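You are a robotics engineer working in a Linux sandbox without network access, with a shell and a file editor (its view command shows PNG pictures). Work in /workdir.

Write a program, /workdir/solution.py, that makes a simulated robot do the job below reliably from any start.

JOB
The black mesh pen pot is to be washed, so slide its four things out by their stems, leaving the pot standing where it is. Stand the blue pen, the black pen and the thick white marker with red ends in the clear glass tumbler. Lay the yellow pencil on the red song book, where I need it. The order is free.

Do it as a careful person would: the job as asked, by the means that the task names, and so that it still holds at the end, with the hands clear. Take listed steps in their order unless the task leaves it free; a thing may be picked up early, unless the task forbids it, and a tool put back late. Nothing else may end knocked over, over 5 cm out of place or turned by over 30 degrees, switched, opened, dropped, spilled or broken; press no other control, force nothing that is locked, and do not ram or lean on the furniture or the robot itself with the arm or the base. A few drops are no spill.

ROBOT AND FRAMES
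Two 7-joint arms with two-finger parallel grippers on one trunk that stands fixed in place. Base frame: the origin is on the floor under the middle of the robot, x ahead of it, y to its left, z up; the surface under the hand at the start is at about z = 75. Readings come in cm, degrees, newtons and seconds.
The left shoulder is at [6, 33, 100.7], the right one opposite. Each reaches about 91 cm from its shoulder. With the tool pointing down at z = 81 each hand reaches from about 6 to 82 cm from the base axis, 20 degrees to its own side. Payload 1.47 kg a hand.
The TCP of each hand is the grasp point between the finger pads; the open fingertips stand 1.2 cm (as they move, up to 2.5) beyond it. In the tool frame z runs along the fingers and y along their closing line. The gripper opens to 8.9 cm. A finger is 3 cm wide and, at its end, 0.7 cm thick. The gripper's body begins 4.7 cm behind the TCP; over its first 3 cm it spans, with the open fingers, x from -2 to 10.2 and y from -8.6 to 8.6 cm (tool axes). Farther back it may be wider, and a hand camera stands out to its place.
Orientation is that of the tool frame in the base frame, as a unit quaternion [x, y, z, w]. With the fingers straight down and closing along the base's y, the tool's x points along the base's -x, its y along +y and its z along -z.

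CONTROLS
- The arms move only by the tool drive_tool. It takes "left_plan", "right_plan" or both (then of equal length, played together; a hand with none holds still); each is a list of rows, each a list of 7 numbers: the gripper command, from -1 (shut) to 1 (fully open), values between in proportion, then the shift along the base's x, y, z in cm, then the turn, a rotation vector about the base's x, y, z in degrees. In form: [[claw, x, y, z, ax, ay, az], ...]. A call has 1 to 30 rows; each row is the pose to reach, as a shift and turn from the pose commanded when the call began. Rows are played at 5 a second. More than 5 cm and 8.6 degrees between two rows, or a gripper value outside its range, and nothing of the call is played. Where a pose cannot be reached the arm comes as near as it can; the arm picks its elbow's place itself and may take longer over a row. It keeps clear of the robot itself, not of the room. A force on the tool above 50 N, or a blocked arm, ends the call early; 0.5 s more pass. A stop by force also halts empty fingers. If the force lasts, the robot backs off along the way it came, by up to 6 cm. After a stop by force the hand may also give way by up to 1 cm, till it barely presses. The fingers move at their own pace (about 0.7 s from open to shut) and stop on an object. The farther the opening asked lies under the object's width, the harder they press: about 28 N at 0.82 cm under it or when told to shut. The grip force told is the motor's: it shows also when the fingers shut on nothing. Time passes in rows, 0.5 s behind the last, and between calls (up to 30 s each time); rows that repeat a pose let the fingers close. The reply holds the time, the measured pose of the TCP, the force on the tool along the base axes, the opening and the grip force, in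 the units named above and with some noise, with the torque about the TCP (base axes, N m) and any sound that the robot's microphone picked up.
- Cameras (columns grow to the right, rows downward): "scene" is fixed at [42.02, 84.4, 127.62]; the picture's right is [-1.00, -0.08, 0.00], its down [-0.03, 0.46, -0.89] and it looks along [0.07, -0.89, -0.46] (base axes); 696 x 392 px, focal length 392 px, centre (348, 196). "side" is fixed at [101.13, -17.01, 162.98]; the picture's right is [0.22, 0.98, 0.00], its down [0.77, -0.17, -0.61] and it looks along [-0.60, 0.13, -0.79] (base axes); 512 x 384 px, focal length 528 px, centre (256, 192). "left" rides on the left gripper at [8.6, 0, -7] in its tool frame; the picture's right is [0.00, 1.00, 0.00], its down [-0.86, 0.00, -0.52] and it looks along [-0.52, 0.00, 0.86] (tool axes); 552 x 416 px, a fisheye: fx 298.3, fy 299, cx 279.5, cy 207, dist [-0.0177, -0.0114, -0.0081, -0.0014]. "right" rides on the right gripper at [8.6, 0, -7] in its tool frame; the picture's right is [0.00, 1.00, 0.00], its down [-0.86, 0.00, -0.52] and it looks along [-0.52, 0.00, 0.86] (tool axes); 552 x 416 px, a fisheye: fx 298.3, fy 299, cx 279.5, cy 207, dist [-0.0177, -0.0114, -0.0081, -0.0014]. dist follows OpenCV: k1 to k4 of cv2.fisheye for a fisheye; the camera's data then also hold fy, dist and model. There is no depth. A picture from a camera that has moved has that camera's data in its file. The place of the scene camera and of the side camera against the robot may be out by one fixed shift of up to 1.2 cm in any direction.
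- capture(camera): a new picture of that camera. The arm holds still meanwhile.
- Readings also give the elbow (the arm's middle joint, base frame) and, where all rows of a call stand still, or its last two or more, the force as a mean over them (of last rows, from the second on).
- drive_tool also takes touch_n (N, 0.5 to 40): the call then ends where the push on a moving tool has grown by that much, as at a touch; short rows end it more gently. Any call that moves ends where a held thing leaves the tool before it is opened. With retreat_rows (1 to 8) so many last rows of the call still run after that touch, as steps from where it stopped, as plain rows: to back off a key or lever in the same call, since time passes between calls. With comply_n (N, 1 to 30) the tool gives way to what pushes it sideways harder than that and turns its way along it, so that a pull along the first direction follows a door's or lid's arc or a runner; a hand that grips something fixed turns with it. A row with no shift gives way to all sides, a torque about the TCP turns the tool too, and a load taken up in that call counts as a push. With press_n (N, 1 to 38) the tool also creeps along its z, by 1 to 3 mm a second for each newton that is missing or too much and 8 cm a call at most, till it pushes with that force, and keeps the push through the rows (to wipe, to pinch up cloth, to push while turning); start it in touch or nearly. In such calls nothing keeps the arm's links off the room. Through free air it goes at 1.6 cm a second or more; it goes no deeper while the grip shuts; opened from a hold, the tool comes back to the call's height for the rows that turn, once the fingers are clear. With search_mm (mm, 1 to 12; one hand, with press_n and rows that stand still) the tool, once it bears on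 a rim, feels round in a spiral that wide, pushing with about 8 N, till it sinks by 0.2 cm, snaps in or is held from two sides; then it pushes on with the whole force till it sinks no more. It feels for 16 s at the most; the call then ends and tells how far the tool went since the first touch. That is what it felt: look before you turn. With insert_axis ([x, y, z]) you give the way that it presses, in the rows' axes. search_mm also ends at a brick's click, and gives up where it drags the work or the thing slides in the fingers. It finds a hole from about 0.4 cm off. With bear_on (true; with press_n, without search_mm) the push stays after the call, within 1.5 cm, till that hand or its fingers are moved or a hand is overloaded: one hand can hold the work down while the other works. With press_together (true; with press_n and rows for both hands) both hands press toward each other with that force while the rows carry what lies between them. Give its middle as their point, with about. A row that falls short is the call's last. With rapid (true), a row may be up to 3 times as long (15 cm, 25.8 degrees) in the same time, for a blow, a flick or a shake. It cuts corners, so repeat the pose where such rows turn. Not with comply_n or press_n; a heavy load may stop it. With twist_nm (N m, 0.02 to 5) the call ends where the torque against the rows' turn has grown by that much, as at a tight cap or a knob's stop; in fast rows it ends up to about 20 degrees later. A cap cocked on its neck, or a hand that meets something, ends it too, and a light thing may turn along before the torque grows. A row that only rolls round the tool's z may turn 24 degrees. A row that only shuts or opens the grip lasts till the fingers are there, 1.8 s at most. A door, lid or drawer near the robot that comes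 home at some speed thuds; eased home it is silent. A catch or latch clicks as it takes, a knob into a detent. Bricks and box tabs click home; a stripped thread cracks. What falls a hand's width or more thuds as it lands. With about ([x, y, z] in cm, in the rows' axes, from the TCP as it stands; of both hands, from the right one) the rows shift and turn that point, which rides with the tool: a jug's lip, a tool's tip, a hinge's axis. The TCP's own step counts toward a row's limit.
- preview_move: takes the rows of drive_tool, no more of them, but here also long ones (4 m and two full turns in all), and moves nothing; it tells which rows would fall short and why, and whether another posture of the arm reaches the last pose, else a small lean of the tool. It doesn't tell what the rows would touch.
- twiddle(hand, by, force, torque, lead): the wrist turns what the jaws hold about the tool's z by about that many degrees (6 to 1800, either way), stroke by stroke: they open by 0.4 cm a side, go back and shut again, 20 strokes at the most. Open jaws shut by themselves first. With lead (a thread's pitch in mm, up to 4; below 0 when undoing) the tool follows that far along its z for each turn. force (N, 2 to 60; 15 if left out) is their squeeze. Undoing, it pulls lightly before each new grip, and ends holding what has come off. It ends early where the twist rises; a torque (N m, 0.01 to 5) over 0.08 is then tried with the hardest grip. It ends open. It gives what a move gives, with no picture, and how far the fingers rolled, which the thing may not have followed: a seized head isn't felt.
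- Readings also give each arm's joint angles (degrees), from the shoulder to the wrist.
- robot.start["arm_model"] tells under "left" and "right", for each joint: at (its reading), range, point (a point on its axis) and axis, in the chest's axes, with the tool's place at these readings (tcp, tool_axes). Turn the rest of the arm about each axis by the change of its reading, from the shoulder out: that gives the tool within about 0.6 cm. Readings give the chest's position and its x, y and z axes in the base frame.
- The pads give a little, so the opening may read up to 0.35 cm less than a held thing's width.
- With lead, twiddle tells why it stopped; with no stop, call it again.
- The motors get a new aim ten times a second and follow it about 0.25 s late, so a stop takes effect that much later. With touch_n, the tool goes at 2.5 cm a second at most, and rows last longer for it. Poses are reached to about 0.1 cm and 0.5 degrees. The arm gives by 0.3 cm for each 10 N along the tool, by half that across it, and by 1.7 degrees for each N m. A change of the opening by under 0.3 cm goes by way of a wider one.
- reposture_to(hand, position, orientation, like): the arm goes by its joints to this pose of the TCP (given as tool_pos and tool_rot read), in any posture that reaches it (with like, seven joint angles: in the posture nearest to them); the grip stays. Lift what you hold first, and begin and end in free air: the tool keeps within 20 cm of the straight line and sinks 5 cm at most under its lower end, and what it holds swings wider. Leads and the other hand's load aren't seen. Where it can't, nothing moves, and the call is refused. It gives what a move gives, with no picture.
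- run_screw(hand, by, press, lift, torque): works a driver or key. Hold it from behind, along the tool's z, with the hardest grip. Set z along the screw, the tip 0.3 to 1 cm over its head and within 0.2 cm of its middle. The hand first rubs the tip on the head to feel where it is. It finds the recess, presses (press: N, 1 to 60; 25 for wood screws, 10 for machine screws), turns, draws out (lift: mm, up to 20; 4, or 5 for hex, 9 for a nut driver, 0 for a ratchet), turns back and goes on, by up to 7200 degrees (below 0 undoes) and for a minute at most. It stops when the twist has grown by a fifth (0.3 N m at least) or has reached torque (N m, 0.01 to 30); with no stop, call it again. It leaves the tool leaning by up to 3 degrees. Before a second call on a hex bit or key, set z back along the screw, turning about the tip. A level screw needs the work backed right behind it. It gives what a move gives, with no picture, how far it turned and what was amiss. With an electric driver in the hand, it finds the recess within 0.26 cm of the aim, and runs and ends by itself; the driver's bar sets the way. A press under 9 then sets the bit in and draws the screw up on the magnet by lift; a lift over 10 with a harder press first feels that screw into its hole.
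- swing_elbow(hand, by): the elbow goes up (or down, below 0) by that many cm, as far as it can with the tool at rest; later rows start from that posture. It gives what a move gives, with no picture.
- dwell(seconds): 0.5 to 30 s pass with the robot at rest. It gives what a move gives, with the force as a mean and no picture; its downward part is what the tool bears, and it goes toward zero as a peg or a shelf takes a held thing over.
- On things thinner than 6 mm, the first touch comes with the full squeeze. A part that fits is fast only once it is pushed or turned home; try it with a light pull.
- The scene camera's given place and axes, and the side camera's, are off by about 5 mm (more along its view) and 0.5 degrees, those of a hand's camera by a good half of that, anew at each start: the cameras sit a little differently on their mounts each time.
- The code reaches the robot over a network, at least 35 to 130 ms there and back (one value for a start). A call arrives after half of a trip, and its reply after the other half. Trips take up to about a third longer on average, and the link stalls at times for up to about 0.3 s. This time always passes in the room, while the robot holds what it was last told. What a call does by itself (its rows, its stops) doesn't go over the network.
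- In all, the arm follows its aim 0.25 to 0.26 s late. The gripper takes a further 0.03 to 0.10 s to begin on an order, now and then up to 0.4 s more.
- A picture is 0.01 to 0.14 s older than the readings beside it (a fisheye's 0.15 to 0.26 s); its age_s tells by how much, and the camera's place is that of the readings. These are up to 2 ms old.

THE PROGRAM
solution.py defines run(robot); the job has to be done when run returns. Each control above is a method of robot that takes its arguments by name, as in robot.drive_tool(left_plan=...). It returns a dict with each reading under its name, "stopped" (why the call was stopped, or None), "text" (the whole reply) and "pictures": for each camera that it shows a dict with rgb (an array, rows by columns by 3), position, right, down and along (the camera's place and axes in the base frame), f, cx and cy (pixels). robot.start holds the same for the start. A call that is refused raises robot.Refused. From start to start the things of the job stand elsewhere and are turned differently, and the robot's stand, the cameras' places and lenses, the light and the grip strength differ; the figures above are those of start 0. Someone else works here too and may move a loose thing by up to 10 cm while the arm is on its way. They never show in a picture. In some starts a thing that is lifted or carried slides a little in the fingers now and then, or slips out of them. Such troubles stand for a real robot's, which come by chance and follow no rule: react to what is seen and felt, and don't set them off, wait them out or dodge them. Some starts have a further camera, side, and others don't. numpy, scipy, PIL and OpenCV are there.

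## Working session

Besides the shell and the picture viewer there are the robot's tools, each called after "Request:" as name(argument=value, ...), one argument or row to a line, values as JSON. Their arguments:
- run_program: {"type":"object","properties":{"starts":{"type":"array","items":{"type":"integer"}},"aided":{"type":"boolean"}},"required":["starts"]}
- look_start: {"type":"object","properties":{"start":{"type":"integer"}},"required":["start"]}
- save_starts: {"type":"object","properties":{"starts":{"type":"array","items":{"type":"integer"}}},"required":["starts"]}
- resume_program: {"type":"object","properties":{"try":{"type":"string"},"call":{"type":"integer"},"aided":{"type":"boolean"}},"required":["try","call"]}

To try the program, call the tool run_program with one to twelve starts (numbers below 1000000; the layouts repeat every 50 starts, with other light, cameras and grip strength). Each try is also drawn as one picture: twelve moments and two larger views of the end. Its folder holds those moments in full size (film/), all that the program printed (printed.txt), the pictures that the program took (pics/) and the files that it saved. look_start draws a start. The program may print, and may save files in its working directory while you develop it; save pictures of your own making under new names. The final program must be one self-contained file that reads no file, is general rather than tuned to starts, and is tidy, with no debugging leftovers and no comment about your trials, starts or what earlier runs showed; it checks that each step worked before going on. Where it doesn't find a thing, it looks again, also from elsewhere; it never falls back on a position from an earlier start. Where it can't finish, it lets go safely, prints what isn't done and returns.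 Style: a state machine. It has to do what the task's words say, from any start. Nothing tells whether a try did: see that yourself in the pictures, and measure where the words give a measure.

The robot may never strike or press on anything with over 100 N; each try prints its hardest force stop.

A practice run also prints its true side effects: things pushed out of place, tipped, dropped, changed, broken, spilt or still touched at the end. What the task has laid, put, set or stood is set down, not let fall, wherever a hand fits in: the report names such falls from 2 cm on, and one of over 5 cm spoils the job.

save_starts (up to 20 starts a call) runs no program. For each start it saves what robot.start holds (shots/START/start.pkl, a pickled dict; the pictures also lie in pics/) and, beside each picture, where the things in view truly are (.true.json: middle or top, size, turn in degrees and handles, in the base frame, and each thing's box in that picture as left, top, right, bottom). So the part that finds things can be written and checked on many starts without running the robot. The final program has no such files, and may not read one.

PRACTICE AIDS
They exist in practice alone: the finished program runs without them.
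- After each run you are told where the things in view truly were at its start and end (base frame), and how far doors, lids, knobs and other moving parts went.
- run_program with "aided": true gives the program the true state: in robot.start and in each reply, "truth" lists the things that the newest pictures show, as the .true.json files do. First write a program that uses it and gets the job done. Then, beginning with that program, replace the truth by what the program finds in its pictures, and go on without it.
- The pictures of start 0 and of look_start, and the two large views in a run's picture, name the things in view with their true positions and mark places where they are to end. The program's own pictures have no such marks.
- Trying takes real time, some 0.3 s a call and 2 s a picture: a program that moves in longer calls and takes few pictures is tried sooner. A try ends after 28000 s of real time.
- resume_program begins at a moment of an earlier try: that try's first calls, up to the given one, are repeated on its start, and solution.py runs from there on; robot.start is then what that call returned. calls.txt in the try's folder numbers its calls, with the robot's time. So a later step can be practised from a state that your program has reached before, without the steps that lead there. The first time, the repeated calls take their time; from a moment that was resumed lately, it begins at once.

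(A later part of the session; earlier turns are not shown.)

```bash
cd /workdir && cat src/c_move.py
```

```text
# ---------------------------------------------------------------- the arms

class Arm:
    """An arm's kinematics, for judging which poses it reaches with its elbow up."""

    LOW = np.array([-100, -60, -175, 39, -130, 14, -168])
    HIGH = np.array([130, 100, 175, 165, 130, 135, 168])

    def __init__(self, start, side):
        model = start["arm_model"][side]
        chest, frame = np.array(start["chest position"]), np.array(start["chest axes"])
        self.mirror = 1.0 if side == "right" else -1.0
        self.at = np.array(model["at"])
        self.points = np.array(model["point"]) @ frame + chest
        self.axes = unit(np.array(model["axis"]) @ frame)
        self.tcp = np.array(model["tcp"]) @ frame + chest
        self.tool = Rotation.from_matrix((np.array(model["tool_axes"]) @ frame).T).as_matrix()

    def bearing(self, points):
        """The heading of points as seen from the shoulder."""
        offset = points - self.points[0]
        return np.degrees(np.arctan2(offset[..., 1], offset[..., 0]))

    def forward(self, joints):
        """Tool places, tool axes and Jacobians for rows of joint angles."""
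        count = len(joints)
        R, shift = np.tile(np.eye(3), (count, 1, 1)), np.zeros((count, 3))
        axes, points = np.empty((2, count, 7, 3))
        for i in range(7):
            axes[:, i], points[:, i] = R @ self.axes[i], R @ self.points[i] + shift
            R = R @ turn((joints[:, i, None] - self.at[i]) * self.axes[i])
            shift = points[:, i] - R @ self.points[i]
        tcp = R @ self.tcp + shift
        linear = np.radians(np.cross(axes, tcp[:, None] - points))
        return tcp, R @ self.tool, np.concatenate([linear, axes / 3], 2).transpose(0, 2, 1)

    def solve(self, p, R, seed=None):
        """Joint angles for poses, and by how many degrees each keeps inside the easy range."""
        if seed is None:
            joints = np.tile([0.0, 10, 0, 90, 0, 80, 0], (len(p), 1))
            joints[:, 0] = self.mirror * self.bearing(p - 25 * R[:, :, 2])
            _, now, jacobian = self.forward(joints)
            joints[:, 6] = 3 * (turn_between(now, R) * jacobian[:, 3:, 6]).sum(1)
        else:
            joints = np.array(np.broadcast_to(seed, (len(p), 7)))
        for _ in range(25):
            place, now, jacobian = self.forward(joints)
            error = np.concatenate([p - place, turn_between(now, R) / 3], 1)
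            jacobian[:, :, 2] = 0
            back = jacobian.transpose(0, 2, 1)
            step = rotate(back, np.linalg.solve(jacobian @ back + 1e-3 * np.eye(6), error[..., None])[..., 0])
            joints += step / np.maximum(1, np.abs(step).max(1, keepdims=True) / 20)
            if np.abs(step).max() < 0.05:
                break
        if seed is None:
            joints[:, 6] = (joints[:, 6] + 180) % 360 - 180
        margin = np.minimum(joints - self.LOW, self.HIGH - joints).min(1)
        return joints, np.where(np.abs(error).max(1) < 0.3, margin, -99.0)


class Hand:
    """One arm with its gripper and camera, and their latest readings."""

    def __init__(self, robot, side):
        self.robot, self.side = robot, side
        self.arm = Arm(robot.start, side)
        self.mount = np.zeros(6)
        self.sightings = []
        self.asked_opening = FULL_OPENING
        self.held = self.dropped_at = None
        self.parked = False
        self.read(robot.start)

    def read(self, reply):
        rotation = Rotation.from_quat(reply[self.side + "_tool_rot"]).as_matrix()
        self.pose = np.array(reply[self.side + "_tool_pos"]), rotation
        self.joints = np.array(reply[self.side + "_joint angles"])
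        self.opening = reply[self.side + "_gripper_width"]
        self.stopped = reply["stopped"]
        if self.held is not None and self.opening < 0.6 * self.held.kind.radius:
            self.dropped_at, self.held = self.held.in_base(self.pose).middle, None

    def command(self, control, **arguments):
        """Call one of the robot's controls; true unless it was refused or stopped early."""
        try:
            self.read(getattr(self.robot, control)(**arguments))
        except self.robot.Refused as refusal:
            self.stopped = f"refused: {refusal}"
        return not self.stopped

    def play(self, rows, **options):
        claw = 2 * self.asked_opening / FULL_OPENING - 1
        plan = [[claw, *map(float, row)] for row in rows]
        return self.command("drive_tool", **{self.side + "_plan": plan}, **options)

    def upright_joints(self):
        """The joint angles that give the present pose with the elbow up."""
        joints = self.arm.solve(self.pose[0][None], self.pose[1][None])[0][0]
        joints[6] += 360 * np.round((self.joints[6] - joints[6]) / 360)
        return joints

    def drive(self, way, step=3.0, settle=0, **options):
        """Go through these poses in straight lines; true if the tool arrived at the last."""
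        poses, last = [], self.pose
        for pose in way:
            shift, twist = pose[0] - last[0], turn_between(last[1], pose[1])
            count = int(np.ceil(max(np.linalg.norm(shift) / step, np.linalg.norm(twist) / 8.0, 1)))
            poses += [(last[0] + shift * part, turn(twist * part) @ last[1])
                      for part in np.arange(1, count + 1) / count]
            last = pose
        poses += [last] * settle
        self.parked = False
        for first in range(0, len(poses), 30):
            batch = poses[first:first + 30]
            rows = [[*(p - self.pose[0]), *turn_between(self.pose[1], R)] for p, R in batch]
            if not (self.play(rows, **options) and self.is_at(batch[-1])):
                trace('   drive ended', self.stopped, self.pose[0], 'goal', last[0], self.joints)
                return False
        return True

    def is_at(self, pose):
        return (np.linalg.norm(pose[0] - self.pose[0]) < 0.7
                and np.linalg.norm(turn_between(self.pose[1], pose[1])) < 3)

    def shift(self, vector, **options):
        return self.drive([(self.pose[0] + vector, self.pose[1])], **options)

    def rise_to(self, height):
        if self.pose[0][2] < height - 1:
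            self.shift((height - self.pose[0][2]) * UP, step=2.0)

    def grip(self, opening):
        """Open or shut the fingers where the tool stands."""
        self.asked_opening = opening
        self.play(np.zeros((3, 6)))

    def raise_elbow(self):
        if abs(self.joints[2]) > 25:
            self.command("swing_elbow", hand=self.side, by=15)

    def still_holds(self):
        """Whether the fingers still have a stem between them."""
        return self.held is not None

    def look(self):
        picture = self.robot.capture(camera=self.side)["pictures"][self.side]
        return View(picture, self.mount, self.opening)

    def measure_cup(self, views, cup):
        """Calibrate the camera on these views of a cup, and give the cup with its refined centre."""
        sighting = rim_sighting(views, cup)
        if sighting is None:
            return cup
        self.sightings.append(sighting)
        calibrate(self.mount, self.sightings)
        trace('   mount', self.side, len(sighting[1]), self.mount, 'centre', np.median(rim_hits(self.mount, *sighting), axis=0), 'spread', rim_hits(self.mount, *sighting).std(0))
        return replace(cup, centre=np.median(rim_hits(self.mount, *sighting), axis=0))


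# ---------------------------------------------------------------- planning

class World:
    """What the robot knows of the desk.

    A rod's home is the name of what it stands in or lies on, or None while that is not known.
    """

    def __init__(self):
        self.pot = self.tumbler = self.book = None
        self.marks = self.clutter = np.zeros((0, 4))
        self.homes = dict.fromkeys(KINDS, POT.name)
        self.rods = {}

    @property
    def cups(self):
        return [cup for cup in (self.pot, self.tumbler) if cup]

    def holder(self, rod):
        """The cup or the book that holds a rod, or None."""
        return next((thing for thing in (*self.cups, self.book) if thing and thing.holds(rod)), None)

    def note(self, thing):
        """Note where a cup or the book is; what it holds has moved along with it."""
        before = getattr(self, thing.name)
        for kind, rod in self.rods.items():
            if before and self.homes[kind] == thing.name:
                rod.end = rod.end + [*(thing.centre - before.centre), 0]
        setattr(self, thing.name, thing)

    def note_rod(self, rod):
        holder = self.holder(rod)
        self.rods[rod.kind], self.homes[rod.kind] = rod, holder.name if holder else "desk"

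    def forget(self, kind):
        self.rods.pop(kind, None)
        self.homes[kind] = None

    def obstacles(self, around, without=None):
        """The spheres near these points that stand for everything but the given kind of rod."""
        things = self.cups + [rod for kind, rod in self.rods.items() if kind is not without]
        balls = np.vstack([thing.balls() for thing in things] + [self.clutter])
        near = ((balls[:, :3] > around.min(0) - 24) & (balls[:, :3] < around.max(0) + 24)).all(1)
        return np.vstack([balls[near], [0, 0, 0, 0]])

    def ground(self, points):
        if self.book is None:
            return np.full(points.shape[:-1], DESK)
        return np.where(self.book.inset(points) > -0.3, Book.top, DESK)

    def headroom(self, p, R, boxes):
        """How far the gripper stays above the desk and the book in each pose."""
        corners = p[:, None] + box_corners(boxes).reshape(-1, 3) @ R.transpose(0, 2, 1)
        return (corners[..., 2] - self.ground(corners)).min(1)


def gripper_gap(p, R, boxes, balls):
    """The least distance between the gripper's boxes and the spheres in each pose."""
    local = ((balls[:, :3] - p[:, None]) @ R).astype(np.float32)
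    local[..., 1] = np.abs(local[..., 1])
    gaps = [np.linalg.norm(np.maximum(np.maximum(low - local, local - high), 0), axis=-1)
            for low, high in boxes.astype(np.float32)]
    return (np.min(gaps, axis=0) - balls[:, 3]).min(1)


def rod_gap(kind, ends, axes, balls):
    """The least distance between a rod and the spheres for each of its places."""
    offsets = balls[:, :3] - ends[:, None]
    along = np.clip(rotate(offsets, axes), kind.radius / 2, kind.length - kind.radius / 2)
    distances = np.linalg.norm(offsets - along[..., None] * axes[:, None], axis=-1)
    return (distances - balls[:, 3]).min(1) - kind.radius


def free_room(hand, world, p, R):
    """The least distance of the gripper, and of what it holds, from everything else."""
    boxes = gripper_boxes(max(hand.opening, hand.asked_opening))
    balls = world.obstacles(p)
    room = np.minimum(gripper_gap(p, R, boxes, balls), world.headroom(p, R, boxes))
    if hand.held is not None:
        kind, ends, axes = hand.held.kind, p + R @ hand.held.end, R @ hand.held.axis
        lowest = np.minimum(ends[:, 2], ends[:, 2] + kind.length * axes[:, 2])
        room = np.min([room, rod_gap(kind, ends, axes, balls), lowest - Book.top], axis=0)
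    return room


def plan_route(hand, world, pose, joints):
    """Poses that lead straight to a goal, turning as the joints would and rising over what is between."""
    start, (here, facing) = hand.upright_joints(), hand.pose
    step, wanted = (3.0, 2.0) if hand.held is None else (2.6, 3.0)
    part = np.linspace(0, 1, 400)[:, None]
    progress, detour = ramp(part, 0.06, 0.94), ramp(np.minimum(part, 1 - part), 0, 0.14)
    seeds = start + progress * (joints - start)
    p, R = here + progress * (pose[0] - here), hand.arm.forward(seeds)[1]
    R[0], R[-1] = facing, pose[1]
    twists = np.linalg.norm(turn_between(R[:-1], R[1:]), axis=1)
    end_rooms = free_room(hand, world, p[[0, -1]], R[[0, -1]])
    inward = -heading(hand.arm.bearing(p))
    best_spare, best = -np.inf, None
    for rise, pull in sorted(product((0, 2, 4, 7, 11, 16), (0, 5, 10)), key=sum):
        lift = np.maximum(min(here[2], pose[0][2]) + rise - p[:, 2:], 0)
        way = p + detour * (lift * UP + pull * inward)
        effort = np.cumsum(np.append(0, np.maximum(np.linalg.norm(np.diff(way, axis=0), axis=1) / step, twists / 7)))
        rows = np.searchsorted(effort, np.linspace(0, effort[-1], int(effort[-1]) + 2))[1:].clip(0, len(way) - 1)
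        rows[-1] = len(way) - 1
        from_ends = np.linalg.norm(way[rows, None] - p[[0, -1]], axis=-1)
        room = free_room(hand, world, way[rows], R[rows])
        spare = (room - np.minimum(wanted, (0.85 * end_rooms + 0.15 * from_ends).min(1))).min()
        if spare > best_spare and room.min() > 0.2 and hand.arm.solve(way[rows], R[rows], seeds[rows])[1].min() > -9:
            best_spare, best = spare, list(zip(way[rows], R[rows]))
        if best_spare >= 0:
            break
    trace('   route', best and len(best), 'rise', rise, pull, 'spare %.1f' % best_spare, pose[0], joints.round())
    return best


def plan_view(hand, world, target, bearing, pitch, distance):
    """A free and reachable pose that looks at the target about so, and its joint angles."""
    options = list(product((0, 4, 8, 13), (0, -9, 9, -17), (0, 12, -12)))
    options.sort(key=lambda o: o[0] / 4 + abs(o[1]) / 9 + abs(o[2]) / 11)
    R = np.array([tool_axes(bearing + swing, CAMERA_PITCH - pitch - dip) for _, dip, swing in options])
    back = distance + np.array([option[0] for option in options])
    p = target - rotate(R, back[:, None] * CAMERA_LOOKS + CAMERA_AT)
    joints, margin = hand.arm.solve(p, R)
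    fit = np.flatnonzero((margin > 0) & (free_room(hand, world, p, R) > 2.5))
    return ((p[fit[0]], R[fit[0]]), joints[fit[0]]) if len(fit) else None


def tool_about(direction, roll, slant):
    """Tool axes whose fingers shut across a rod, rolled round it and slanted from its direction."""
    level = np.cross(UP, direction)
    level = unit(np.where(np.linalg.norm(level, axis=-1, keepdims=True) < 1e-3, [0, 1, 0], level))
    closing = rotate(turn(roll[:, None] * direction), level)
    along = rotate(turn(-slant[:, None] * closing), direction)
    return np.stack([np.cross(closing, along), closing, along], -1)


@dataclass
class Move:
    """A planned grasp or set-down: the pose at the thing, and the free pose to come from."""
    pose: tuple
    ready: tuple
    joints: np.ndarray
    opening: float
    score: float
    lift: np.ndarray = None


def best_reachable(arm, p, R, shifts, scores, count=1, coming_from=None):
    """The best trials whose poses are reached both in place and at each shift from it.

    Gives their indices, their scores, and their joint angles at each shift. Given joint angles
    to come from, trials that are quickly reached from there are preferred.
    """
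    picks = np.argsort(-scores)[:1500]
    picks = picks[np.isfinite(scores[picks])]
    if not len(picks):
        return []
    joints, margin = arm.solve(p[picks], R[picks])
    shifted, margins = zip(*(arm.solve((p + shift)[picks], R[picks], joints) for shift in shifts))
    margin = np.min([margin, *margins], axis=0)
    total = scores[picks] + 0.05 * np.minimum(margin, 20)
    if coming_from is not None:
        total -= 0.012 * np.linalg.norm(joints - coming_from, axis=1)
    order = [i for i in np.argsort(-total) if margin[i] > -5][:count]
    return [(picks[i], total[i], *(angles[i] for angles in shifted)) for i in order]


def grasp_trials(rod, standing):
    """Rows of (from which end, roll, slant, distance from that end, place across the pads)."""
    if standing:
        ends, rolls = [float(rod.axis[2] > 0)], range(0, 360, 15)
        if rod.kind.goal == "book":
            return product(ends, rolls, (-60, 45, 55, 65, 75), (2.5, 3.5, 4.5, 5.5), (-0.5, 0, 0.5))
        return product(ends, rolls, (-30, -15, 0, 12, 24, 36, 50), (1.0, 1.5, 2.0, 2.5), (-0.6, 0, 0.6))
    distances = (3.5, 5, 7, 8.5) if rod.kind.goal == "book" else (2.6, 3.2, 3.8)
    slants = [sign * slant for sign in (-1, 1) for slant in (58, 66, 74, 82, 90)]
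    return product((0, 1), (0, 180), slants, distances, (-1.1, 0, 1.1))


def plan_grasp(hand, world, rod):
    """The grasp with most room round the fingers and most stem between them, or None."""
    kind = rod.kind
    cup = next((cup for cup in world.cups if cup.holds(rod)), None)
    standing = abs(rod.axis[2]) > 0.6
    flipped, roll, slant, distance, across = np.array(list(grasp_trials(rod, standing)), float).T
    direction = rod.axis * (1 - 2 * flipped[:, None])
    R = tool_about(direction, roll, slant)
    held_at = rod.at(flipped * kind.length) + distance[:, None] * direction
    depth = np.full(len(R), 1.5 if kind.goal == "book" else 1.0)
    p = held_at - across[:, None] * R[:, :, 0] - depth[:, None] * R[:, :, 2]
    width, tip = 2 * kind.radius, fingertip(2 * kind.radius)
    if not standing:
        sunk = np.maximum(0.08 - world.headroom(p, R, gripper_boxes(width)), 0)
        back = sunk / np.maximum(-R[:, 2, 2], 0.3)
        p, depth = p - back[:, None] * R[:, :, 2], depth + back

    balls, own = world.obstacles(p, without=kind), rod.balls()
    approach = -6.0 * R[:, :, 2]
    openings = (width + 2.0, width + 1.2)
    rooms = [np.min([gripper_gap(p, R, gripper_boxes(opening, width), balls),
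                     gripper_gap(p + approach / 2, R, gripper_boxes(opening), balls),
                     gripper_gap(p + approach, R, gripper_boxes(opening), balls),
                     np.full(len(p), (opening - width) / 2)], axis=0) for opening in openings]
    room = np.max(rooms, axis=0)
    sine, cosine = np.sin(np.radians(slant)), np.cos(np.radians(slant))
    overlap = np.minimum((tip - depth) / (cosine + 1e-3), (1.5 - across * np.sign(sine)) / (np.abs(sine) + 1e-3))
    scores = (3.0 * room + 0.8 * np.minimum(distance + overlap, 5.0) - 0.4 * np.abs(across)
              - 0.6 * (slant < 0) - 0.5 * flipped + (0 if standing else 4.0 * (tip - depth)))
    best_slant = 90 if not standing else 65 if kind.goal == "book" else 15
    scores -= 0.02 * np.abs(np.abs(slant) - best_slant)
    unfit = ((room < 0.05) | (depth > tip - 0.12) | (R[:, 2, 2] > -0.1)
             | (gripper_gap(p, R, gripper_boxes(width)[3:], own) < 0)
             | (world.headroom(p, R, gripper_boxes(openings[0])) < 0.03))
    scores[unfit] = -np.inf

    rise = cup.rim + 4.0 - rod.foot[2] if cup else 12.0
    lifts = [rise * UP]
    if cup:
        lifts.insert(0, rise * rod.axis / rod.axis[2])
    for lift in lifts:
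        moves = []
        for i, score, joints, lifted in best_reachable(hand.arm, p, R, (approach, lift), scores, count=14):
            then = plan_set_down(hand.arm, lifted, world, rod.in_tool((p[i], R[i])), getattr(world, kind.goal))
            if then:
                opening = openings[int(rooms[1][i] > rooms[0][i] + 0.1)]
                ready = p[i] + approach[i], R[i]
                moves.append(Move((p[i], R[i]), ready, joints, opening, score + 0.7 * then.score, lift))
                moves[-1].text = ('grasp', kind.name, hand.side, 'roll %d slant %d dist %.1f across %.1f depth %.2f room %.2f' % (roll[i], slant[i], distance[i], across[i], depth[i], room[i]), p[i], R[i][:, 2], joints.round(), '->', then.joints.round())  #dev
        if moves:
            trace(*max(moves, key=lambda move: move.score).text)
            return max(moves, key=lambda move: move.score)
    trace('no grasp', kind.name, hand.side, 'best', scores.max(), room.max())
    return None


def leaning_places(cup, kind):
    """Feet and downward directions for a rod that leans outward, just short of the cup's rim."""
    bearing, inset = np.array(list(product(range(0, 360, 15), (0.65, 1.4, 2.2)))).T
    outward = heading(bearing)
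    feet = cup.point(cup.floor) + (cup.floor_radius - kind.radius - inset)[:, None] * outward
    at_rim = cup.point(cup.rim) + (cup.rim_radius - kind.radius - 0.5) * outward
    return feet, unit(feet - at_rim), -0.4 * inset


def lying_places(book, kind):
    """Far ends and directions for a rod across the middle of the book, dipping to that end."""
    skew, flip = np.array(list(product(range(-50, 51, 10), (0, 180)))).T
    direction = unit(heading(book.yaw + skew + flip) - 0.04 * UP)
    far_ends = book.point(book.top + kind.radius) + direction * [1, 1, 0] * kind.length / 2
    return far_ends, direction, -0.015 * np.abs(skew)


def plan_set_down(arm, coming_from, world, held, goal):
    """How to lower a rod, given in tool axes, into a cup or onto the book; or None."""
    kind, on_book = held.kind, isinstance(goal, Book)
    tips = held.ends
    near, far = tips[np.argsort(np.linalg.norm(tips, axis=1))]
    pointing = unit(far - near)
    feet, directions, liking = lying_places(goal, kind) if on_book else leaning_places(goal, kind)

    others = [rod for other, rod in world.rods.items() if other is not kind]
    rod_balls = np.vstack([rod.balls() for rod in others] + [[0, 0, 0, 0]])
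    fit = np.min([rod_gap(kind, feet + rise * UP, -directions, rod_balls) for rise in range(0, 14, 2)], axis=0)
    liking = liking + 3.0 * np.minimum(fit, 1.0) - 0.4 * np.clip(fit - 1.0, 0, 2) * (not on_book)
    places = np.argsort(-liking)[:24]
    rolls = (0.0, 180.0) if on_book else np.arange(0.0, 360, 15)
    place, roll = np.repeat(places, len(rolls)), np.tile(rolls, len(places))
    across = unit([0, 1, 0] - pointing[1] * pointing)
    in_tool = np.column_stack([np.cross(across, pointing), across, pointing])
    R = tool_about(directions[place], roll, np.zeros(len(roll))) @ in_tool.T
    p = feet[place] - R @ far

    opening = 2 * kind.radius + 1.6
    boxes, balls = gripper_boxes(opening, 0), world.obstacles(p, without=kind)
    p += np.maximum(-world.headroom(p, R, boxes[:1]), 0)[:, None] * UP
    room = np.min([gripper_gap(p + shift, R, boxes, balls) for shift in (0, 3 * UP, -4 * R[:, :, 2])], axis=0)
    scores = liking[place] + 2.0 * np.minimum(room, 1.2)
    scores[(room < 0.1) | (R[:, 2, 2] > 0.1) | (world.headroom(p, R, boxes[3:]) < 1)] = -np.inf
    hover = (12.0 if on_book else goal.rim - goal.floor + 4.0) * UP
    for i, score, joints in best_reachable(arm, p, R, (hover,), scores, coming_from=coming_from):
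        move = Move((p[i], R[i]), (p[i] + hover, R[i]), joints, opening, score)
        move.text = ('set down', kind.name, goal.name, 'fit %.2f room %.2f' % (fit[place[i]], room[i]), 'foot', feet[place[i]], directions[place[i]], 'z', R[i][:, 2], joints.round())  #dev
        return move
    return None
```

```bash
cd /workdir && cat src/d_job.py
```

```text
# ---------------------------------------------------------------- the job

class State(Enum):
    SURVEY = auto()
    CHOOSE = auto()
    LOCATE = auto()
    SEARCH = auto()
    GRASP = auto()
    DRAW_OUT = auto()
    CARRY = auto()
    SIGHT_GOAL = auto()
    SET_DOWN = auto()
    RELEASE = auto()
    VERIFY = auto()
    LET_GO = auto()
    REVIEW = auto()
    FINISH = auto()
    DONE = auto()


# Viewpoints are (swing round the target from the arm's own bearing, pitch below the horizon).
ROUND_A_CUP = ((-22, 50), (-75, 50), (-140, 72), (140, 72), (75, 50), (25, 50))
OVER_THE_DESK = ((-25, 62), (-85, 62), (85, 62), (25, 62))
# Each overview is a distance ahead and the distances sideways that each hand looks at.
OVERVIEWS = ((57, (34, 10)), (64, (44, 22, 0)), (48, (46, 24, 2)))

LEAST_STANDING_SCORE = 0.06
LEAST_LYING_SCORE = 0.12
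MAX_ATTEMPTS = 12
MAX_APPROACHES = 8


class Job:
    """The state machine. Each state is the method of its name and returns the next state."""

    def __init__(self, robot):
        self.hands = [Hand(robot, "left"), Hand(robot, "right")]
        self.hand = self.hands[0]
        self.world = World()
        self.unsure = {POT.name, TUMBLER.name, Book.name}
        self.attempts = Counter()
        self.set_down_by_hand, self.just_measured = set(), set()
        self.last_seen = {}
        self.overviews = self.approaches = self.goal_sightings = 0
        self.lowered_before = self.reviewed = False
        self.kind = self.goal = self.move = self.doubted = None

    def run(self):
        state = State.SURVEY
        while state is not State.DONE:
            trace('##', state.name, self.kind and self.kind.name)
            state = getattr(self, state.name.lower())()

    # ---- moving

    def travel(self, hand, pose, joints):
        """Take the hand through free air to a pose; true if it got there."""
        self.just_measured.clear()
        way = plan_route(hand, self.world, pose, joints)
        if way is None:
            hand.rise_to(DESK + 30)
            way = plan_route(hand, self.world, pose, joints)
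        return way is not None and hand.drive(way, step=4.0, settle=1)

    def park(self, hand):
        if not hand.parked:
            side = -hand.arm.mirror
            pose = np.array([36.0, 38 * side, 110.0]), tool_axes(45 * side, 0)
            hand.raise_elbow()
            hand.parked = self.travel(hand, pose, hand.arm.solve(pose[0][None], pose[1][None])[0][0])

    def use(self, hand):
        """Make this the working hand, with the other one out of its way."""
        for other in self.hands:
            if other is not hand:
                self.park(other)
        self.hand = hand

    def use_hand_near(self, point):
        """Change hands if this point lies well over on the other one's side."""
        if point[1] * self.hand.arm.mirror > 16:
            self.use(self.hands[int(point[1] < 0)])

    def hands_for(self, kind):
        """Both hands, the one on the side of this kind's goal first."""
        on_left = getattr(self.world, kind.goal).centre[1] > self.world.pot.centre[1]
        return self.hands if on_left else self.hands[::-1]

    # ---- looking

    def look_at(self, target, viewpoints, distance=25):
        """Pictures of a point by the working hand, in the order that turns its wrist least."""
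        hand, views = self.hand, []
        if hand.held is None:
            hand.asked_opening = FULL_OPENING
            hand.raise_elbow()
        for swing, pitch in viewpoints[::-1] if hand.joints[6] > 0 else viewpoints:
            bearing = hand.arm.bearing(target) + hand.arm.mirror * swing
            planned = plan_view(hand, self.world, target, bearing, pitch, distance)
            if planned and self.travel(hand, *planned):
                views.append(hand.look())
        return views

    def overview(self):
        """Pictures of the whole desk from high above, by both hands and from new places each time."""
        ahead, sideways = OVERVIEWS[self.overviews % len(OVERVIEWS)]
        self.overviews += 1
        views = []
        for hand in self.hands[::-1]:
            self.use(hand)
            for y in sideways:
                views += self.look_at(np.array([ahead, -hand.arm.mirror * y, DESK]), ((-30, 72),), 42)
        return views

    def find(self, views, thing, near=None, not_at=()):
        """The pot, the tumbler or the book as these pictures show it, or None."""
        if not views:
            return None
        if thing.name == Book.name:
            return find_book(views, near)
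        others = [cup.centre for cup in self.world.cups if cup.name != thing.name]
        return find_cup(views, thing, near, [*not_at, *others])

    def look_closely(self, thing):
        """Measure a cup or the book from all round, following it if it is moved; gives the pictures."""
        self.use_hand_near(thing.centre)
        for rounds_left in (2, 1, 0):
            if thing.name == Book.name:
                views = self.look_at(thing.point(Book.top), OVER_THE_DESK, 28)
            else:
                views = self.look_at(thing.point(thing.rim), ROUND_A_CUP)
            found = self.find(views, thing, thing.centre)
            if found is None:
                break
            agreeing = [view for view in views if still_there(view, found) is not False]
            steady = views[-1] in agreeing and len(agreeing) >= len(views) - 1
            if len(agreeing) > 2 and (not rounds_left or steady and apart(found.centre, thing.centre) < 4):
                self.world.note(found if thing.name == Book.name else self.hand.measure_cup(agreeing, found))
                self.unsure.discard(thing.name)
                return agreeing
            thing = self.find(views[-1:], thing, thing.centre) or found
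            self.world.note(thing)
        self.unsure.add(thing.name)
        return []

    def inspect(self, name):
        """Look closely at a cup or the book, and note which of the rods it holds."""
        world = self.world
        views = self.look_closely(getattr(world, name))
        thing = getattr(world, name)
        for kind in KINDS:
            if not views or world.homes[kind] not in (name, None):
                continue
            self.last_seen.setdefault(kind, thing.centre)
            if name == Book.name:
                rod = self.find_lying(views, kind, thing.point(DESK), 15)
            else:
                rod = self.find_standing(views, kind, thing)
            self.note(kind, rod)
            if rod:
                self.just_measured.add(kind)

    def note(self, kind, rod):
        """Note where a rod has been found, or that it has not."""
        if rod is None:
            self.world.forget(kind)
        else:
            self.world.note_rod(rod)
            self.last_seen[kind] = rod.middle

    def discount_others(self, views, kind):
        """Keep what is known to be something else from being taken for the black pen."""
        if kind is BLACK_PEN:
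            others = [rod.balls() for other, rod in self.world.rods.items() if other is not kind]
            balls = np.vstack(others + [cup.dark_parts() for cup in self.world.cups])
            for view in views:
                view.discount(balls)

    def find_standing(self, views, kind, cup):
        self.discount_others(views, kind)
        box = cup.point(DESK) - [9, 9, 0], cup.point(DESK + 19) + [9, 9, 0]
        rod = find_rod(views, kind, *box, standing_in(cup, kind))
        trace_rod('rod in ' + cup.name, kind, rod)
        return rod if rod and rod.score > LEAST_STANDING_SCORE and cup.holds(rod) else None

    def find_lying(self, views, kind, point=None, reach=0, least=LEAST_LYING_SCORE):
        """A rod that lies within reach of a point, or anywhere on the desk; or None."""
        self.discount_others(views, kind)
        for view in views:
            view.discount(self.world.marks, view.maps)
        if point is None:
            box = np.array([*WORK_AREA[0], DESK + kind.radius]), np.array([*WORK_AREA[1], Book.top + 1])
        else:
            box = point - [reach, reach, 0], point + [reach, reach, 13]
        rod = find_rod(views, kind, *box, lying_about(kind))
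        trace_rod('rod lying %d' % len(views), kind, rod)
        return rod if rod and rod.score > least else None

    def inspect_spot(self, place):
        """Look closely for the wanted rod round a place on the desk."""
        point = np.array([*np.clip(place[:2], *WORK_AREA), DESK])
        self.use_hand_near(point)
        self.world.forget(self.kind)
        views = self.look_at(point, OVER_THE_DESK, 28)
        if len(views) > 1:
            self.note(self.kind, self.find_lying(views, self.kind, point, 16))
        if self.world.homes[self.kind] in ("desk", Book.name):
            self.just_measured.add(self.kind)

    def scan_desk(self):
        """Look for the wanted rod from high above, and closely at the likeliest place."""
        views = self.overview()
        rod = self.find_lying(views, self.kind, least=0.0) if views else None
        if rod:
            self.inspect_spot(rod.middle)

    def looks_unmoved(self, rod):
        """Whether one more picture shows a rod, or the cup that holds it, where it was measured."""
        view, holder = self.hand.look(), self.world.holder(rod)
        verdict = still_there(view, holder) if isinstance(holder, Cup) else None
        score = rod_scores([view], rod.kind, rod.end[None], rod.axis[None])[0]
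        trace('   ready score %.2f' % score)
        return score > LEAST_STANDING_SCORE if verdict is None else verdict

    def is_placed(self, kind):
        return kind in self.set_down_by_hand and self.world.homes[kind] == kind.goal

    def head_for(self, goal):
        """Begin to take the held rod to the thing of this name."""
        self.goal, self.approaches, self.goal_sightings, self.lowered_before = goal, 0, 0, False
        return State.CARRY

    def lost(self):
        """The rod has left the fingers: rise clear of wherever it fell, and look for it."""
        print(f"The {self.kind.name} slipped out of the fingers.")
        self.last_seen[self.kind] = self.hand.dropped_at
        self.hand.rise_to(DESK + 23)
        return State.SEARCH

    # ---- the states

    def survey(self):
        """Find the pot, the tumbler and the book from above, and make sure of each from close by."""
        world = self.world
        for _ in OVERVIEWS:
            views, rejected = self.overview(), {name: [] for name in self.unsure}
            for _ in range(2):
                for thing in (POT, TUMBLER, Book):
                    if thing.name in self.unsure:
                        setattr(world, thing.name, self.find(views, thing, not_at=rejected[thing.name]))
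                if world.pot and world.tumbler and world.book and not self.attempts:
                    world.marks, world.clutter = find_others(views, world.book, world.cups)
                for thing in (world.book, world.tumbler, world.pot):
                    if thing and thing.name in self.unsure:
                        rejected[thing.name].append(thing.centre)
                        self.inspect(thing.name)
                if not self.unsure:
                    return State.CHOOSE
        print("Not found: the " + " and the ".join(sorted(self.unsure)) + ".")
        return State.FINISH

    def choose(self):
        """Take the next rod that is not in its place; one that keeps failing waits for the others."""
        left = [kind for kind in KINDS if not self.is_placed(kind) and self.attempts[kind] < MAX_ATTEMPTS]
        if not left:
            return State.FINISH if self.reviewed else State.REVIEW
        if self.unsure:
            return State.SURVEY
        self.kind = min(left, key=lambda kind: self.attempts[kind] // 3)
        self.attempts[self.kind] += 1
        self.use(self.hands_for(self.kind)[0])
        return State.LOCATE

    def locate(self):
        """Measure the wanted rod where it was last seen, at first in the pot."""
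        home = self.world.homes[self.kind]
        if self.kind in self.just_measured:
            return State.GRASP
        if home == "desk":
            self.inspect_spot(self.last_seen[self.kind])
        elif home:
            self.inspect(home)
        if self.unsure:
            return State.CHOOSE
        return State.GRASP if self.world.homes[self.kind] else State.SEARCH

    def search(self):
        """Look for a missing rod: where it was last, then all over the desk and in both cups."""
        place = self.last_seen[self.kind]
        cups = sorted(self.world.cups, key=lambda cup: apart(cup.centre, place))
        looks = [partial(self.inspect_spot, place), self.scan_desk]
        looks += [partial(self.inspect, cup.name) for cup in cups]
        if apart(cups[0].centre, place) < 7:
            looks.insert(0, looks.pop(2))
        for look in looks:
            look()
            if self.world.homes[self.kind]:
                return State.CHOOSE
        self.attempts[self.kind] += 3
        return State.CHOOSE

    def grasp(self):
        """Come up to the stem, see that it is still there, and shut the fingers on it."""
        world, kind = self.world, self.kind
        rod = world.rods[kind]
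        for hand in self.hands_for(kind):
            self.move = move = plan_grasp(hand, world, rod)
            if move:
                break
        else:
            self.attempts[kind] += 2
            self.just_measured.clear()
            return State.CHOOSE
        self.use(hand)
        hand.raise_elbow()
        hand.asked_opening = move.opening
        if not self.travel(hand, move.ready, move.joints):
            return State.CHOOSE
        measured_twice = self.doubted is not None and apart(self.doubted.ends, rod.ends).max() < 1
        if not self.looks_unmoved(rod) and not measured_twice:
            self.doubted = replace(rod)
            return State.CHOOSE
        arrived = hand.drive([move.pose], step=0.4, touch_n=4)
        if arrived or np.linalg.norm(hand.pose[0] - move.pose[0]) < 0.5:
            hand.grip(0.0)
            trace('   shut', hand.opening, hand.pose[0] - move.pose[0])
            if -0.5 < hand.opening - 2 * kind.radius < 0.45:
                hand.held = rod.in_tool(hand.pose)
                hand.held.end[1] = hand.held.axis[1] = 0
                world.forget(kind)
                self.set_down_by_hand.discard(kind)
                return State.DRAW_OUT
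            hand.grip(move.opening)
        hand.drive([move.ready], step=1.0)
        return State.CHOOSE

    def draw_out(self):
        """Slide the rod out along its own line until its foot is well over the rim."""
        self.hand.shift(self.move.lift, step=1.2, settle=1)
        return self.head_for(self.kind.goal) if self.hand.still_holds() else self.lost()

    def carry(self):
        """Bring the rod over its goal, and see that the goal is still there."""
        hand = self.hand
        goal = getattr(self.world, self.goal)
        self.approaches += 1
        self.move = move = plan_set_down(hand.arm, hand.upright_joints(), self.world, hand.held, goal)
        if move is None or self.approaches > MAX_APPROACHES:
            return State.LET_GO
        trace(*move.text)
        too_level_to_see = move.ready[1][2, 2] > -0.6
        if too_level_to_see and not self.goal_sightings:
            return State.SIGHT_GOAL
        arrived = self.travel(hand, move.ready, move.joints)
        if not hand.still_holds():
            return self.lost()
        if not arrived:
            return State.CARRY
        view = hand.look()
        trace_held(hand, view)
        sightings_needed = {True: 0, None: 1, False: 2}[still_there(view, goal)]
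        return State.SET_DOWN if self.goal_sightings >= sightings_needed else State.SIGHT_GOAL

    def sight_goal(self):
        """Turn the camera on the goal with the rod in hand, from farther off and aside if need be."""
        hand, goal = self.hand, getattr(self.world, self.goal)
        target, closing = goal.point(DESK + 5), hand.pose[1][:, 1]
        facing = np.degrees(np.arctan2(-closing[0], closing[1]))
        swing = (hand.arm.mirror * (facing - hand.arm.bearing(target)) + 180) % 360 - 180
        for turned, distance in ((np.clip(abs(swing), 30, 150), 30), (40, 38), (100, 42)):
            for view in self.look_at(target, [(np.copysign(turned, swing), 70)], distance):
                found = goal if still_there(view, goal) else self.find([view], goal, goal.centre)
                if found and hand.still_holds() and still_there(view, found):
                    self.goal_sightings = 1 + self.goal_sightings * (apart(found.centre, goal.centre) < 1)
                    self.world.note(found)
                    return State.CARRY
            if not hand.still_holds():
                return self.lost()
        self.goal_sightings = 0
        self.approaches += 2
        return State.CARRY

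    def set_down(self):
        """Lower the rod until it is felt to bear, at about the height where it should.

        A rod that has slid in the fingers bears sooner; far too soon is believed only the second time.
        """
        hand, (p, R) = self.hand, self.move.pose
        goal = getattr(self.world, self.goal)
        firm = 6 if goal.name == Book.name else 2.5
        if hand.drive([(p + 1.5 * UP, R)], step=0.5, touch_n=firm + 1.5):
            hand.drive([(p - 1.5 * UP, R)], step=0.2, touch_n=firm)
        trace('   set', hand.stopped, hand.pose[0] - p, 'w', hand.opening)
        if not hand.still_holds():
            return self.lost()
        height = hand.pose[0][2] - p[2]
        bears = hand.stopped and height < (6.0 if self.lowered_before else 3.5)
        verdict = still_there(hand.look(), goal)
        in_place = self.goal_sightings > 1 or (height > -0.75 if verdict is None else verdict)
        if bears and in_place:
            return State.RELEASE
        self.lowered_before = True
        hand.drive([self.move.ready], step=1.5)
        if not hand.still_holds():
            return self.lost()
        return State.CARRY if in_place and verdict else State.SIGHT_GOAL

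    def release(self):
        """Open the fingers a little and draw them back along their own line."""
        hand = self.hand
        rod, hand.held = hand.held.in_base(hand.pose), None
        self.world.rods[self.kind], self.world.homes[self.kind] = rod, self.goal
        self.last_seen[self.kind] = rod.middle
        self.set_down_by_hand.add(self.kind)
        hand.grip(self.move.opening)
        hand.shift(-4.5 * hand.pose[1][:, 2], step=1.0)
        hand.shift(4 * UP, step=2.0)
        return State.VERIFY

    def verify(self):
        """See that the rod has stayed where it was set down, and the earlier ones too."""
        self.inspect(self.goal)
        return State.CHOOSE

    def let_go(self):
        """The goal cannot be served: stand the rod back in the pot, or set it down where it is."""
        hand = self.hand
        self.attempts[self.kind] += 2
        if self.goal != POT.name:
            return self.head_for(POT.name)
        hand.shift((DESK - hand.pose[0][2]) * UP, step=0.5, touch_n=3)
        self.last_seen[self.kind], hand.held = hand.pose[0], None
        hand.grip(4.0)
        hand.rise_to(DESK + 23)
        return State.CHOOSE

    def review(self):
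        """Look once more at each goal that was not the last to be seen."""
        self.reviewed = True
        for name in {kind.goal for kind in KINDS} - {self.goal} - self.unsure:
            self.inspect(name)
        return State.CHOOSE

    def finish(self):
        for hand in self.hands:
            self.park(hand)
        undone = [kind for kind in KINDS if not self.is_placed(kind)]
        for kind in undone:
            if self.world.homes[kind] == kind.goal:
                print(f"Not done properly: the {kind.name} is at the {kind.goal}, but it fell there.")
            else:
                print(f"Not done: the {kind.name} was not brought to the {kind.goal}.")
        if not undone:
            print("Done: the three pens stand in the tumbler and the pencil lies on the book.")
        return State.DONE


def run(robot):
    Job(robot).run()
```

```bash
cd /workdir && cat src/z_dev.py build.py ed.py tr.sh brief.sh lib2.py; ls runs | tail -30
```

```text
# ================================================================ development harness
import pickle as _pickle, time as _time
np.set_printoptions(precision=2, suppress=True, linewidth=250)
_F = open('trace.txt', 'w'); _TRUTH = {}; _LOG = []; _NOW = [0.0, 0]
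def trace(*a): print('[%5.1f %3d]' % tuple(_NOW), *a, file=_F, flush=True)
def trace_rod(tag, kind, rod):
    if rod is None: return trace(tag, kind.name, None)
    name = {'marker': 'marker pen', 'pencil': 'pencil'}.get(kind.name, 'pen')
    c = [t for t in _TRUTH.get('now', []) if t['name'] == name]
    e = ''
    if c:
        t = min(c, key=lambda t: np.linalg.norm(t['centre'] - rod.middle))
        e = 'ERR %s true z %s yaw %s tilt %s' % (rod.middle - t['centre'], t['foot_top_z'], t['yaw'], t['tilt'])
    trace(tag, kind.name, 'score %.2f' % rod.score, 'mid', rod.middle, 'axis', rod.axis, e)
def trace_held(hand, view):
    guess = hand.held.in_base(hand.pose)
    slides = np.arange(-2, 5, 0.1)
    scores = rod_scores([view], guess.kind, guess.at(slides), np.tile(guess.axis, (len(slides), 1)))
    trace_rod('   held slide %.1f score %.2f at0 %.2f w %.2f' % (slides[scores.argmax()], scores.max(), scores[20], hand.opening), guess.kind, guess)
class _Spy:
    def __init__(self, robot): self._r = robot; self.start = robot.start; self.Refused = robot.Refused; self._seen = {}
    def __getattr__(self, name):
        def call(**kw):
            r = getattr(self._r, name)(**kw)
            _NOW[1] += 1; _NOW[0] = r.get('time', _NOW[0])
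            if 'truth' in r and name == 'capture':
                _TRUTH['now'] = r['truth']
                for t in r['truth']:
                    if t['name'] in ('tumbler', 'song book', 'pen pot'):
                        old = self._seen.get(t['name'])
                        if old is None or np.linalg.norm(np.array(old) - t['centre']) > 0.25:
                            trace('TRUE', t['name'], old, '->', t['centre'], t['yaw']); self._seen[t['name']] = t['centre']
            if name == 'capture':
                _LOG.append((_NOW[1], kw['camera'], dict(r['pictures'][kw['camera']], rgb=cv2.imencode('.png', r['pictures'][kw['camera']]['rgb'])[1]), r.get('truth'), self._last))
            else:
                self._last = {k: v for k, v in r.items() if k not in ('pictures', 'truth', 'text')}
                extra = [l for l in r['text'].split('\n') if not l.startswith(('left', 'right', 'chest', 'time'))]
                if extra: trace('   says', extra)
            return r
        return call
_DROP = set(DROP_KINDS)
_travel = Job.travel
def _dropping(self, hand, pose, joints):
    if hand.held is not None and hand.held.kind.name in _DROP:
        _DROP.discard(hand.held.kind.name)
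        way = plan_route(hand, self.world, pose, joints)
        part = np.random.default_rng(int(abs(pose[0][1]) * 1000)).uniform(0.25, 0.8)
        hand.drive(way[:int(len(way) * part) + 1], step=2.2)
        trace('REHEARSED DROP', hand.pose[0]); print('(rehearsed drop)')
        hand.grip(3.0); hand.grip(0.0)
        return False
    return _travel(self, hand, pose, joints)
Job.travel = _dropping
_run = run
def run(robot):
    t = _time.process_time()
    try: _run(_Spy(robot))
    finally:
        trace('cpu', _time.process_time() - t); _pickle.dump(_LOG, open('log.pkl', 'wb'))
import sys,re
src=''.join(open(f'src/{n}.py').read() for n in ('a_base','b_see','c_move','d_job'))
if sys.argv[1]=='dev': src+=open('src/z_dev.py').read().replace('DROP_KINDS',repr(__import__('os').environ.get('DROP','').split(',')))
else: src=''.join(l for l in src.splitlines(True) if not re.match(r'\s*trace(_rod|_held)?\(',l) and not l.rstrip().endswith('#dev'))
compile(src,'solution.py','exec')
open(sys.argv[2] if len(sys.argv)>2 else 'solution.py','w').write(src)
A='/workdir/src/a_base.py'; B='/workdir/src/b_see.py'; C='/workdir/src/c_move.py'; D='/workdir/src/d_job.py'; Z='/workdir/src/z_dev.py'
def sub(path, old, new, count=1):
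    s=open(path).read()
    assert s.count(old)>=1, (path, old)
    open(path,'w').write(s.replace(old,new,count))
def between(path, start, stop, new):
    s=open(path).read()
    i=s.index(start); j=s.index(stop,i) if stop else len(s)
    open(path,'w').write(s[:i]+new+s[j:])
#!/bin/bash
# usage: tr.sh rundir [from] [to]
grep -v -E "route|says|mount|elbow|drive ended stopped in row.*changed by" runs/$1/trace.txt | sed -e 's/stopped in row [0-9]* ([a-z]* hand): the force on the tool changed by as much as was asked; the commanded pose now lies on the row.s line, as far along as the tool got/TOUCH/' | sed -n "${2:-1},${3:-400}p" | cut -c1-200
#!/bin/bash
# key lines of runs
for r in "$@"; do echo "=== $r"; ./tr.sh $r | grep -E "TRUE .*\] ->|grasp|shut|set |drive ended|SEARCH|SIGHT|LET_GO|SURVEY|rod lying|cpu|held" | sed -e 's/true z//' -e 's/the commanded pose is now the measured one//' -e 's/ foot .*//' -e 's/\(room [0-9.]*\) \[.*/\1/' -e 's/\(held slide.* w [0-9.]*\) .*ERR/\1 ERR/' -e 's/  */ /g' | grep -v "set down" | cut -c1-170; done
import pickle, cv2, numpy as np, sys
np.set_printoptions(precision=2, suppress=True, linewidth=250)
def load_src(names=('a_base','b_see','c_move','d_job')):
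    g={'trace':lambda *a:None,'trace_rod':lambda *a:None,'trace_held':lambda *a:None,'__name__':'sol'}
    import types
    m=types.ModuleType('sol'); m.__dict__.update(g); sys.modules['sol']=m
    exec(compile(''.join(open(f'/workdir/src/{n}.py').read() for n in names),'sol','exec'),m.__dict__)
    return m
def load(run):
    L=pickle.load(open(f'/workdir/runs/{run}/log.pkl','rb'))
    return [dict(call=c,cam=cam,pic=p,truth=t,last=l) for c,cam,p,t,l in L]
def pic(e):
    return dict(e['pic'],rgb=cv2.imdecode(e['pic']['rgb'],1))
def sheet(run,calls,out,ncol=4,crop=None,scale=1.0,gain=1.0):
    L={e['call']:e for e in load(run)}
    ims=[]
    for c in calls:
        c=min(L,key=lambda k:abs(k-c))
        im=pic(L[c])['rgb'][...,::-1].copy()
        if crop: im=im[crop[1]:crop[3],crop[0]:crop[2]]
        im=cv2.resize(im,None,fx=scale,fy=scale,interpolation=cv2.INTER_CUBIC if scale>1 else cv2.INTER_AREA)
        im=np.clip(im.astype(float)*gain,0,255).astype(np.uint8)
        cv2.putText(im,str(c),(4,16),0,0.5,(0,255,255),1)
        ims.append(im)
    while len(ims)%ncol: ims.append(np.zeros_like(ims[0]))
    cv2.imwrite(out,np.vstack([np.hstack(ims[i:i+ncol]) for i in range(0,len(ims),ncol)]))
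002_start0
003_start0
004_start0
005_start13
005_start14
005_start19
005_start5
006_start0
007_start1
007_start2
007_start3
007_start4
007_start5
007_start6
008_start2
008_start4
009_start7
010_start10
010_start11
010_start12
010_start13
010_start8
010_start9
```

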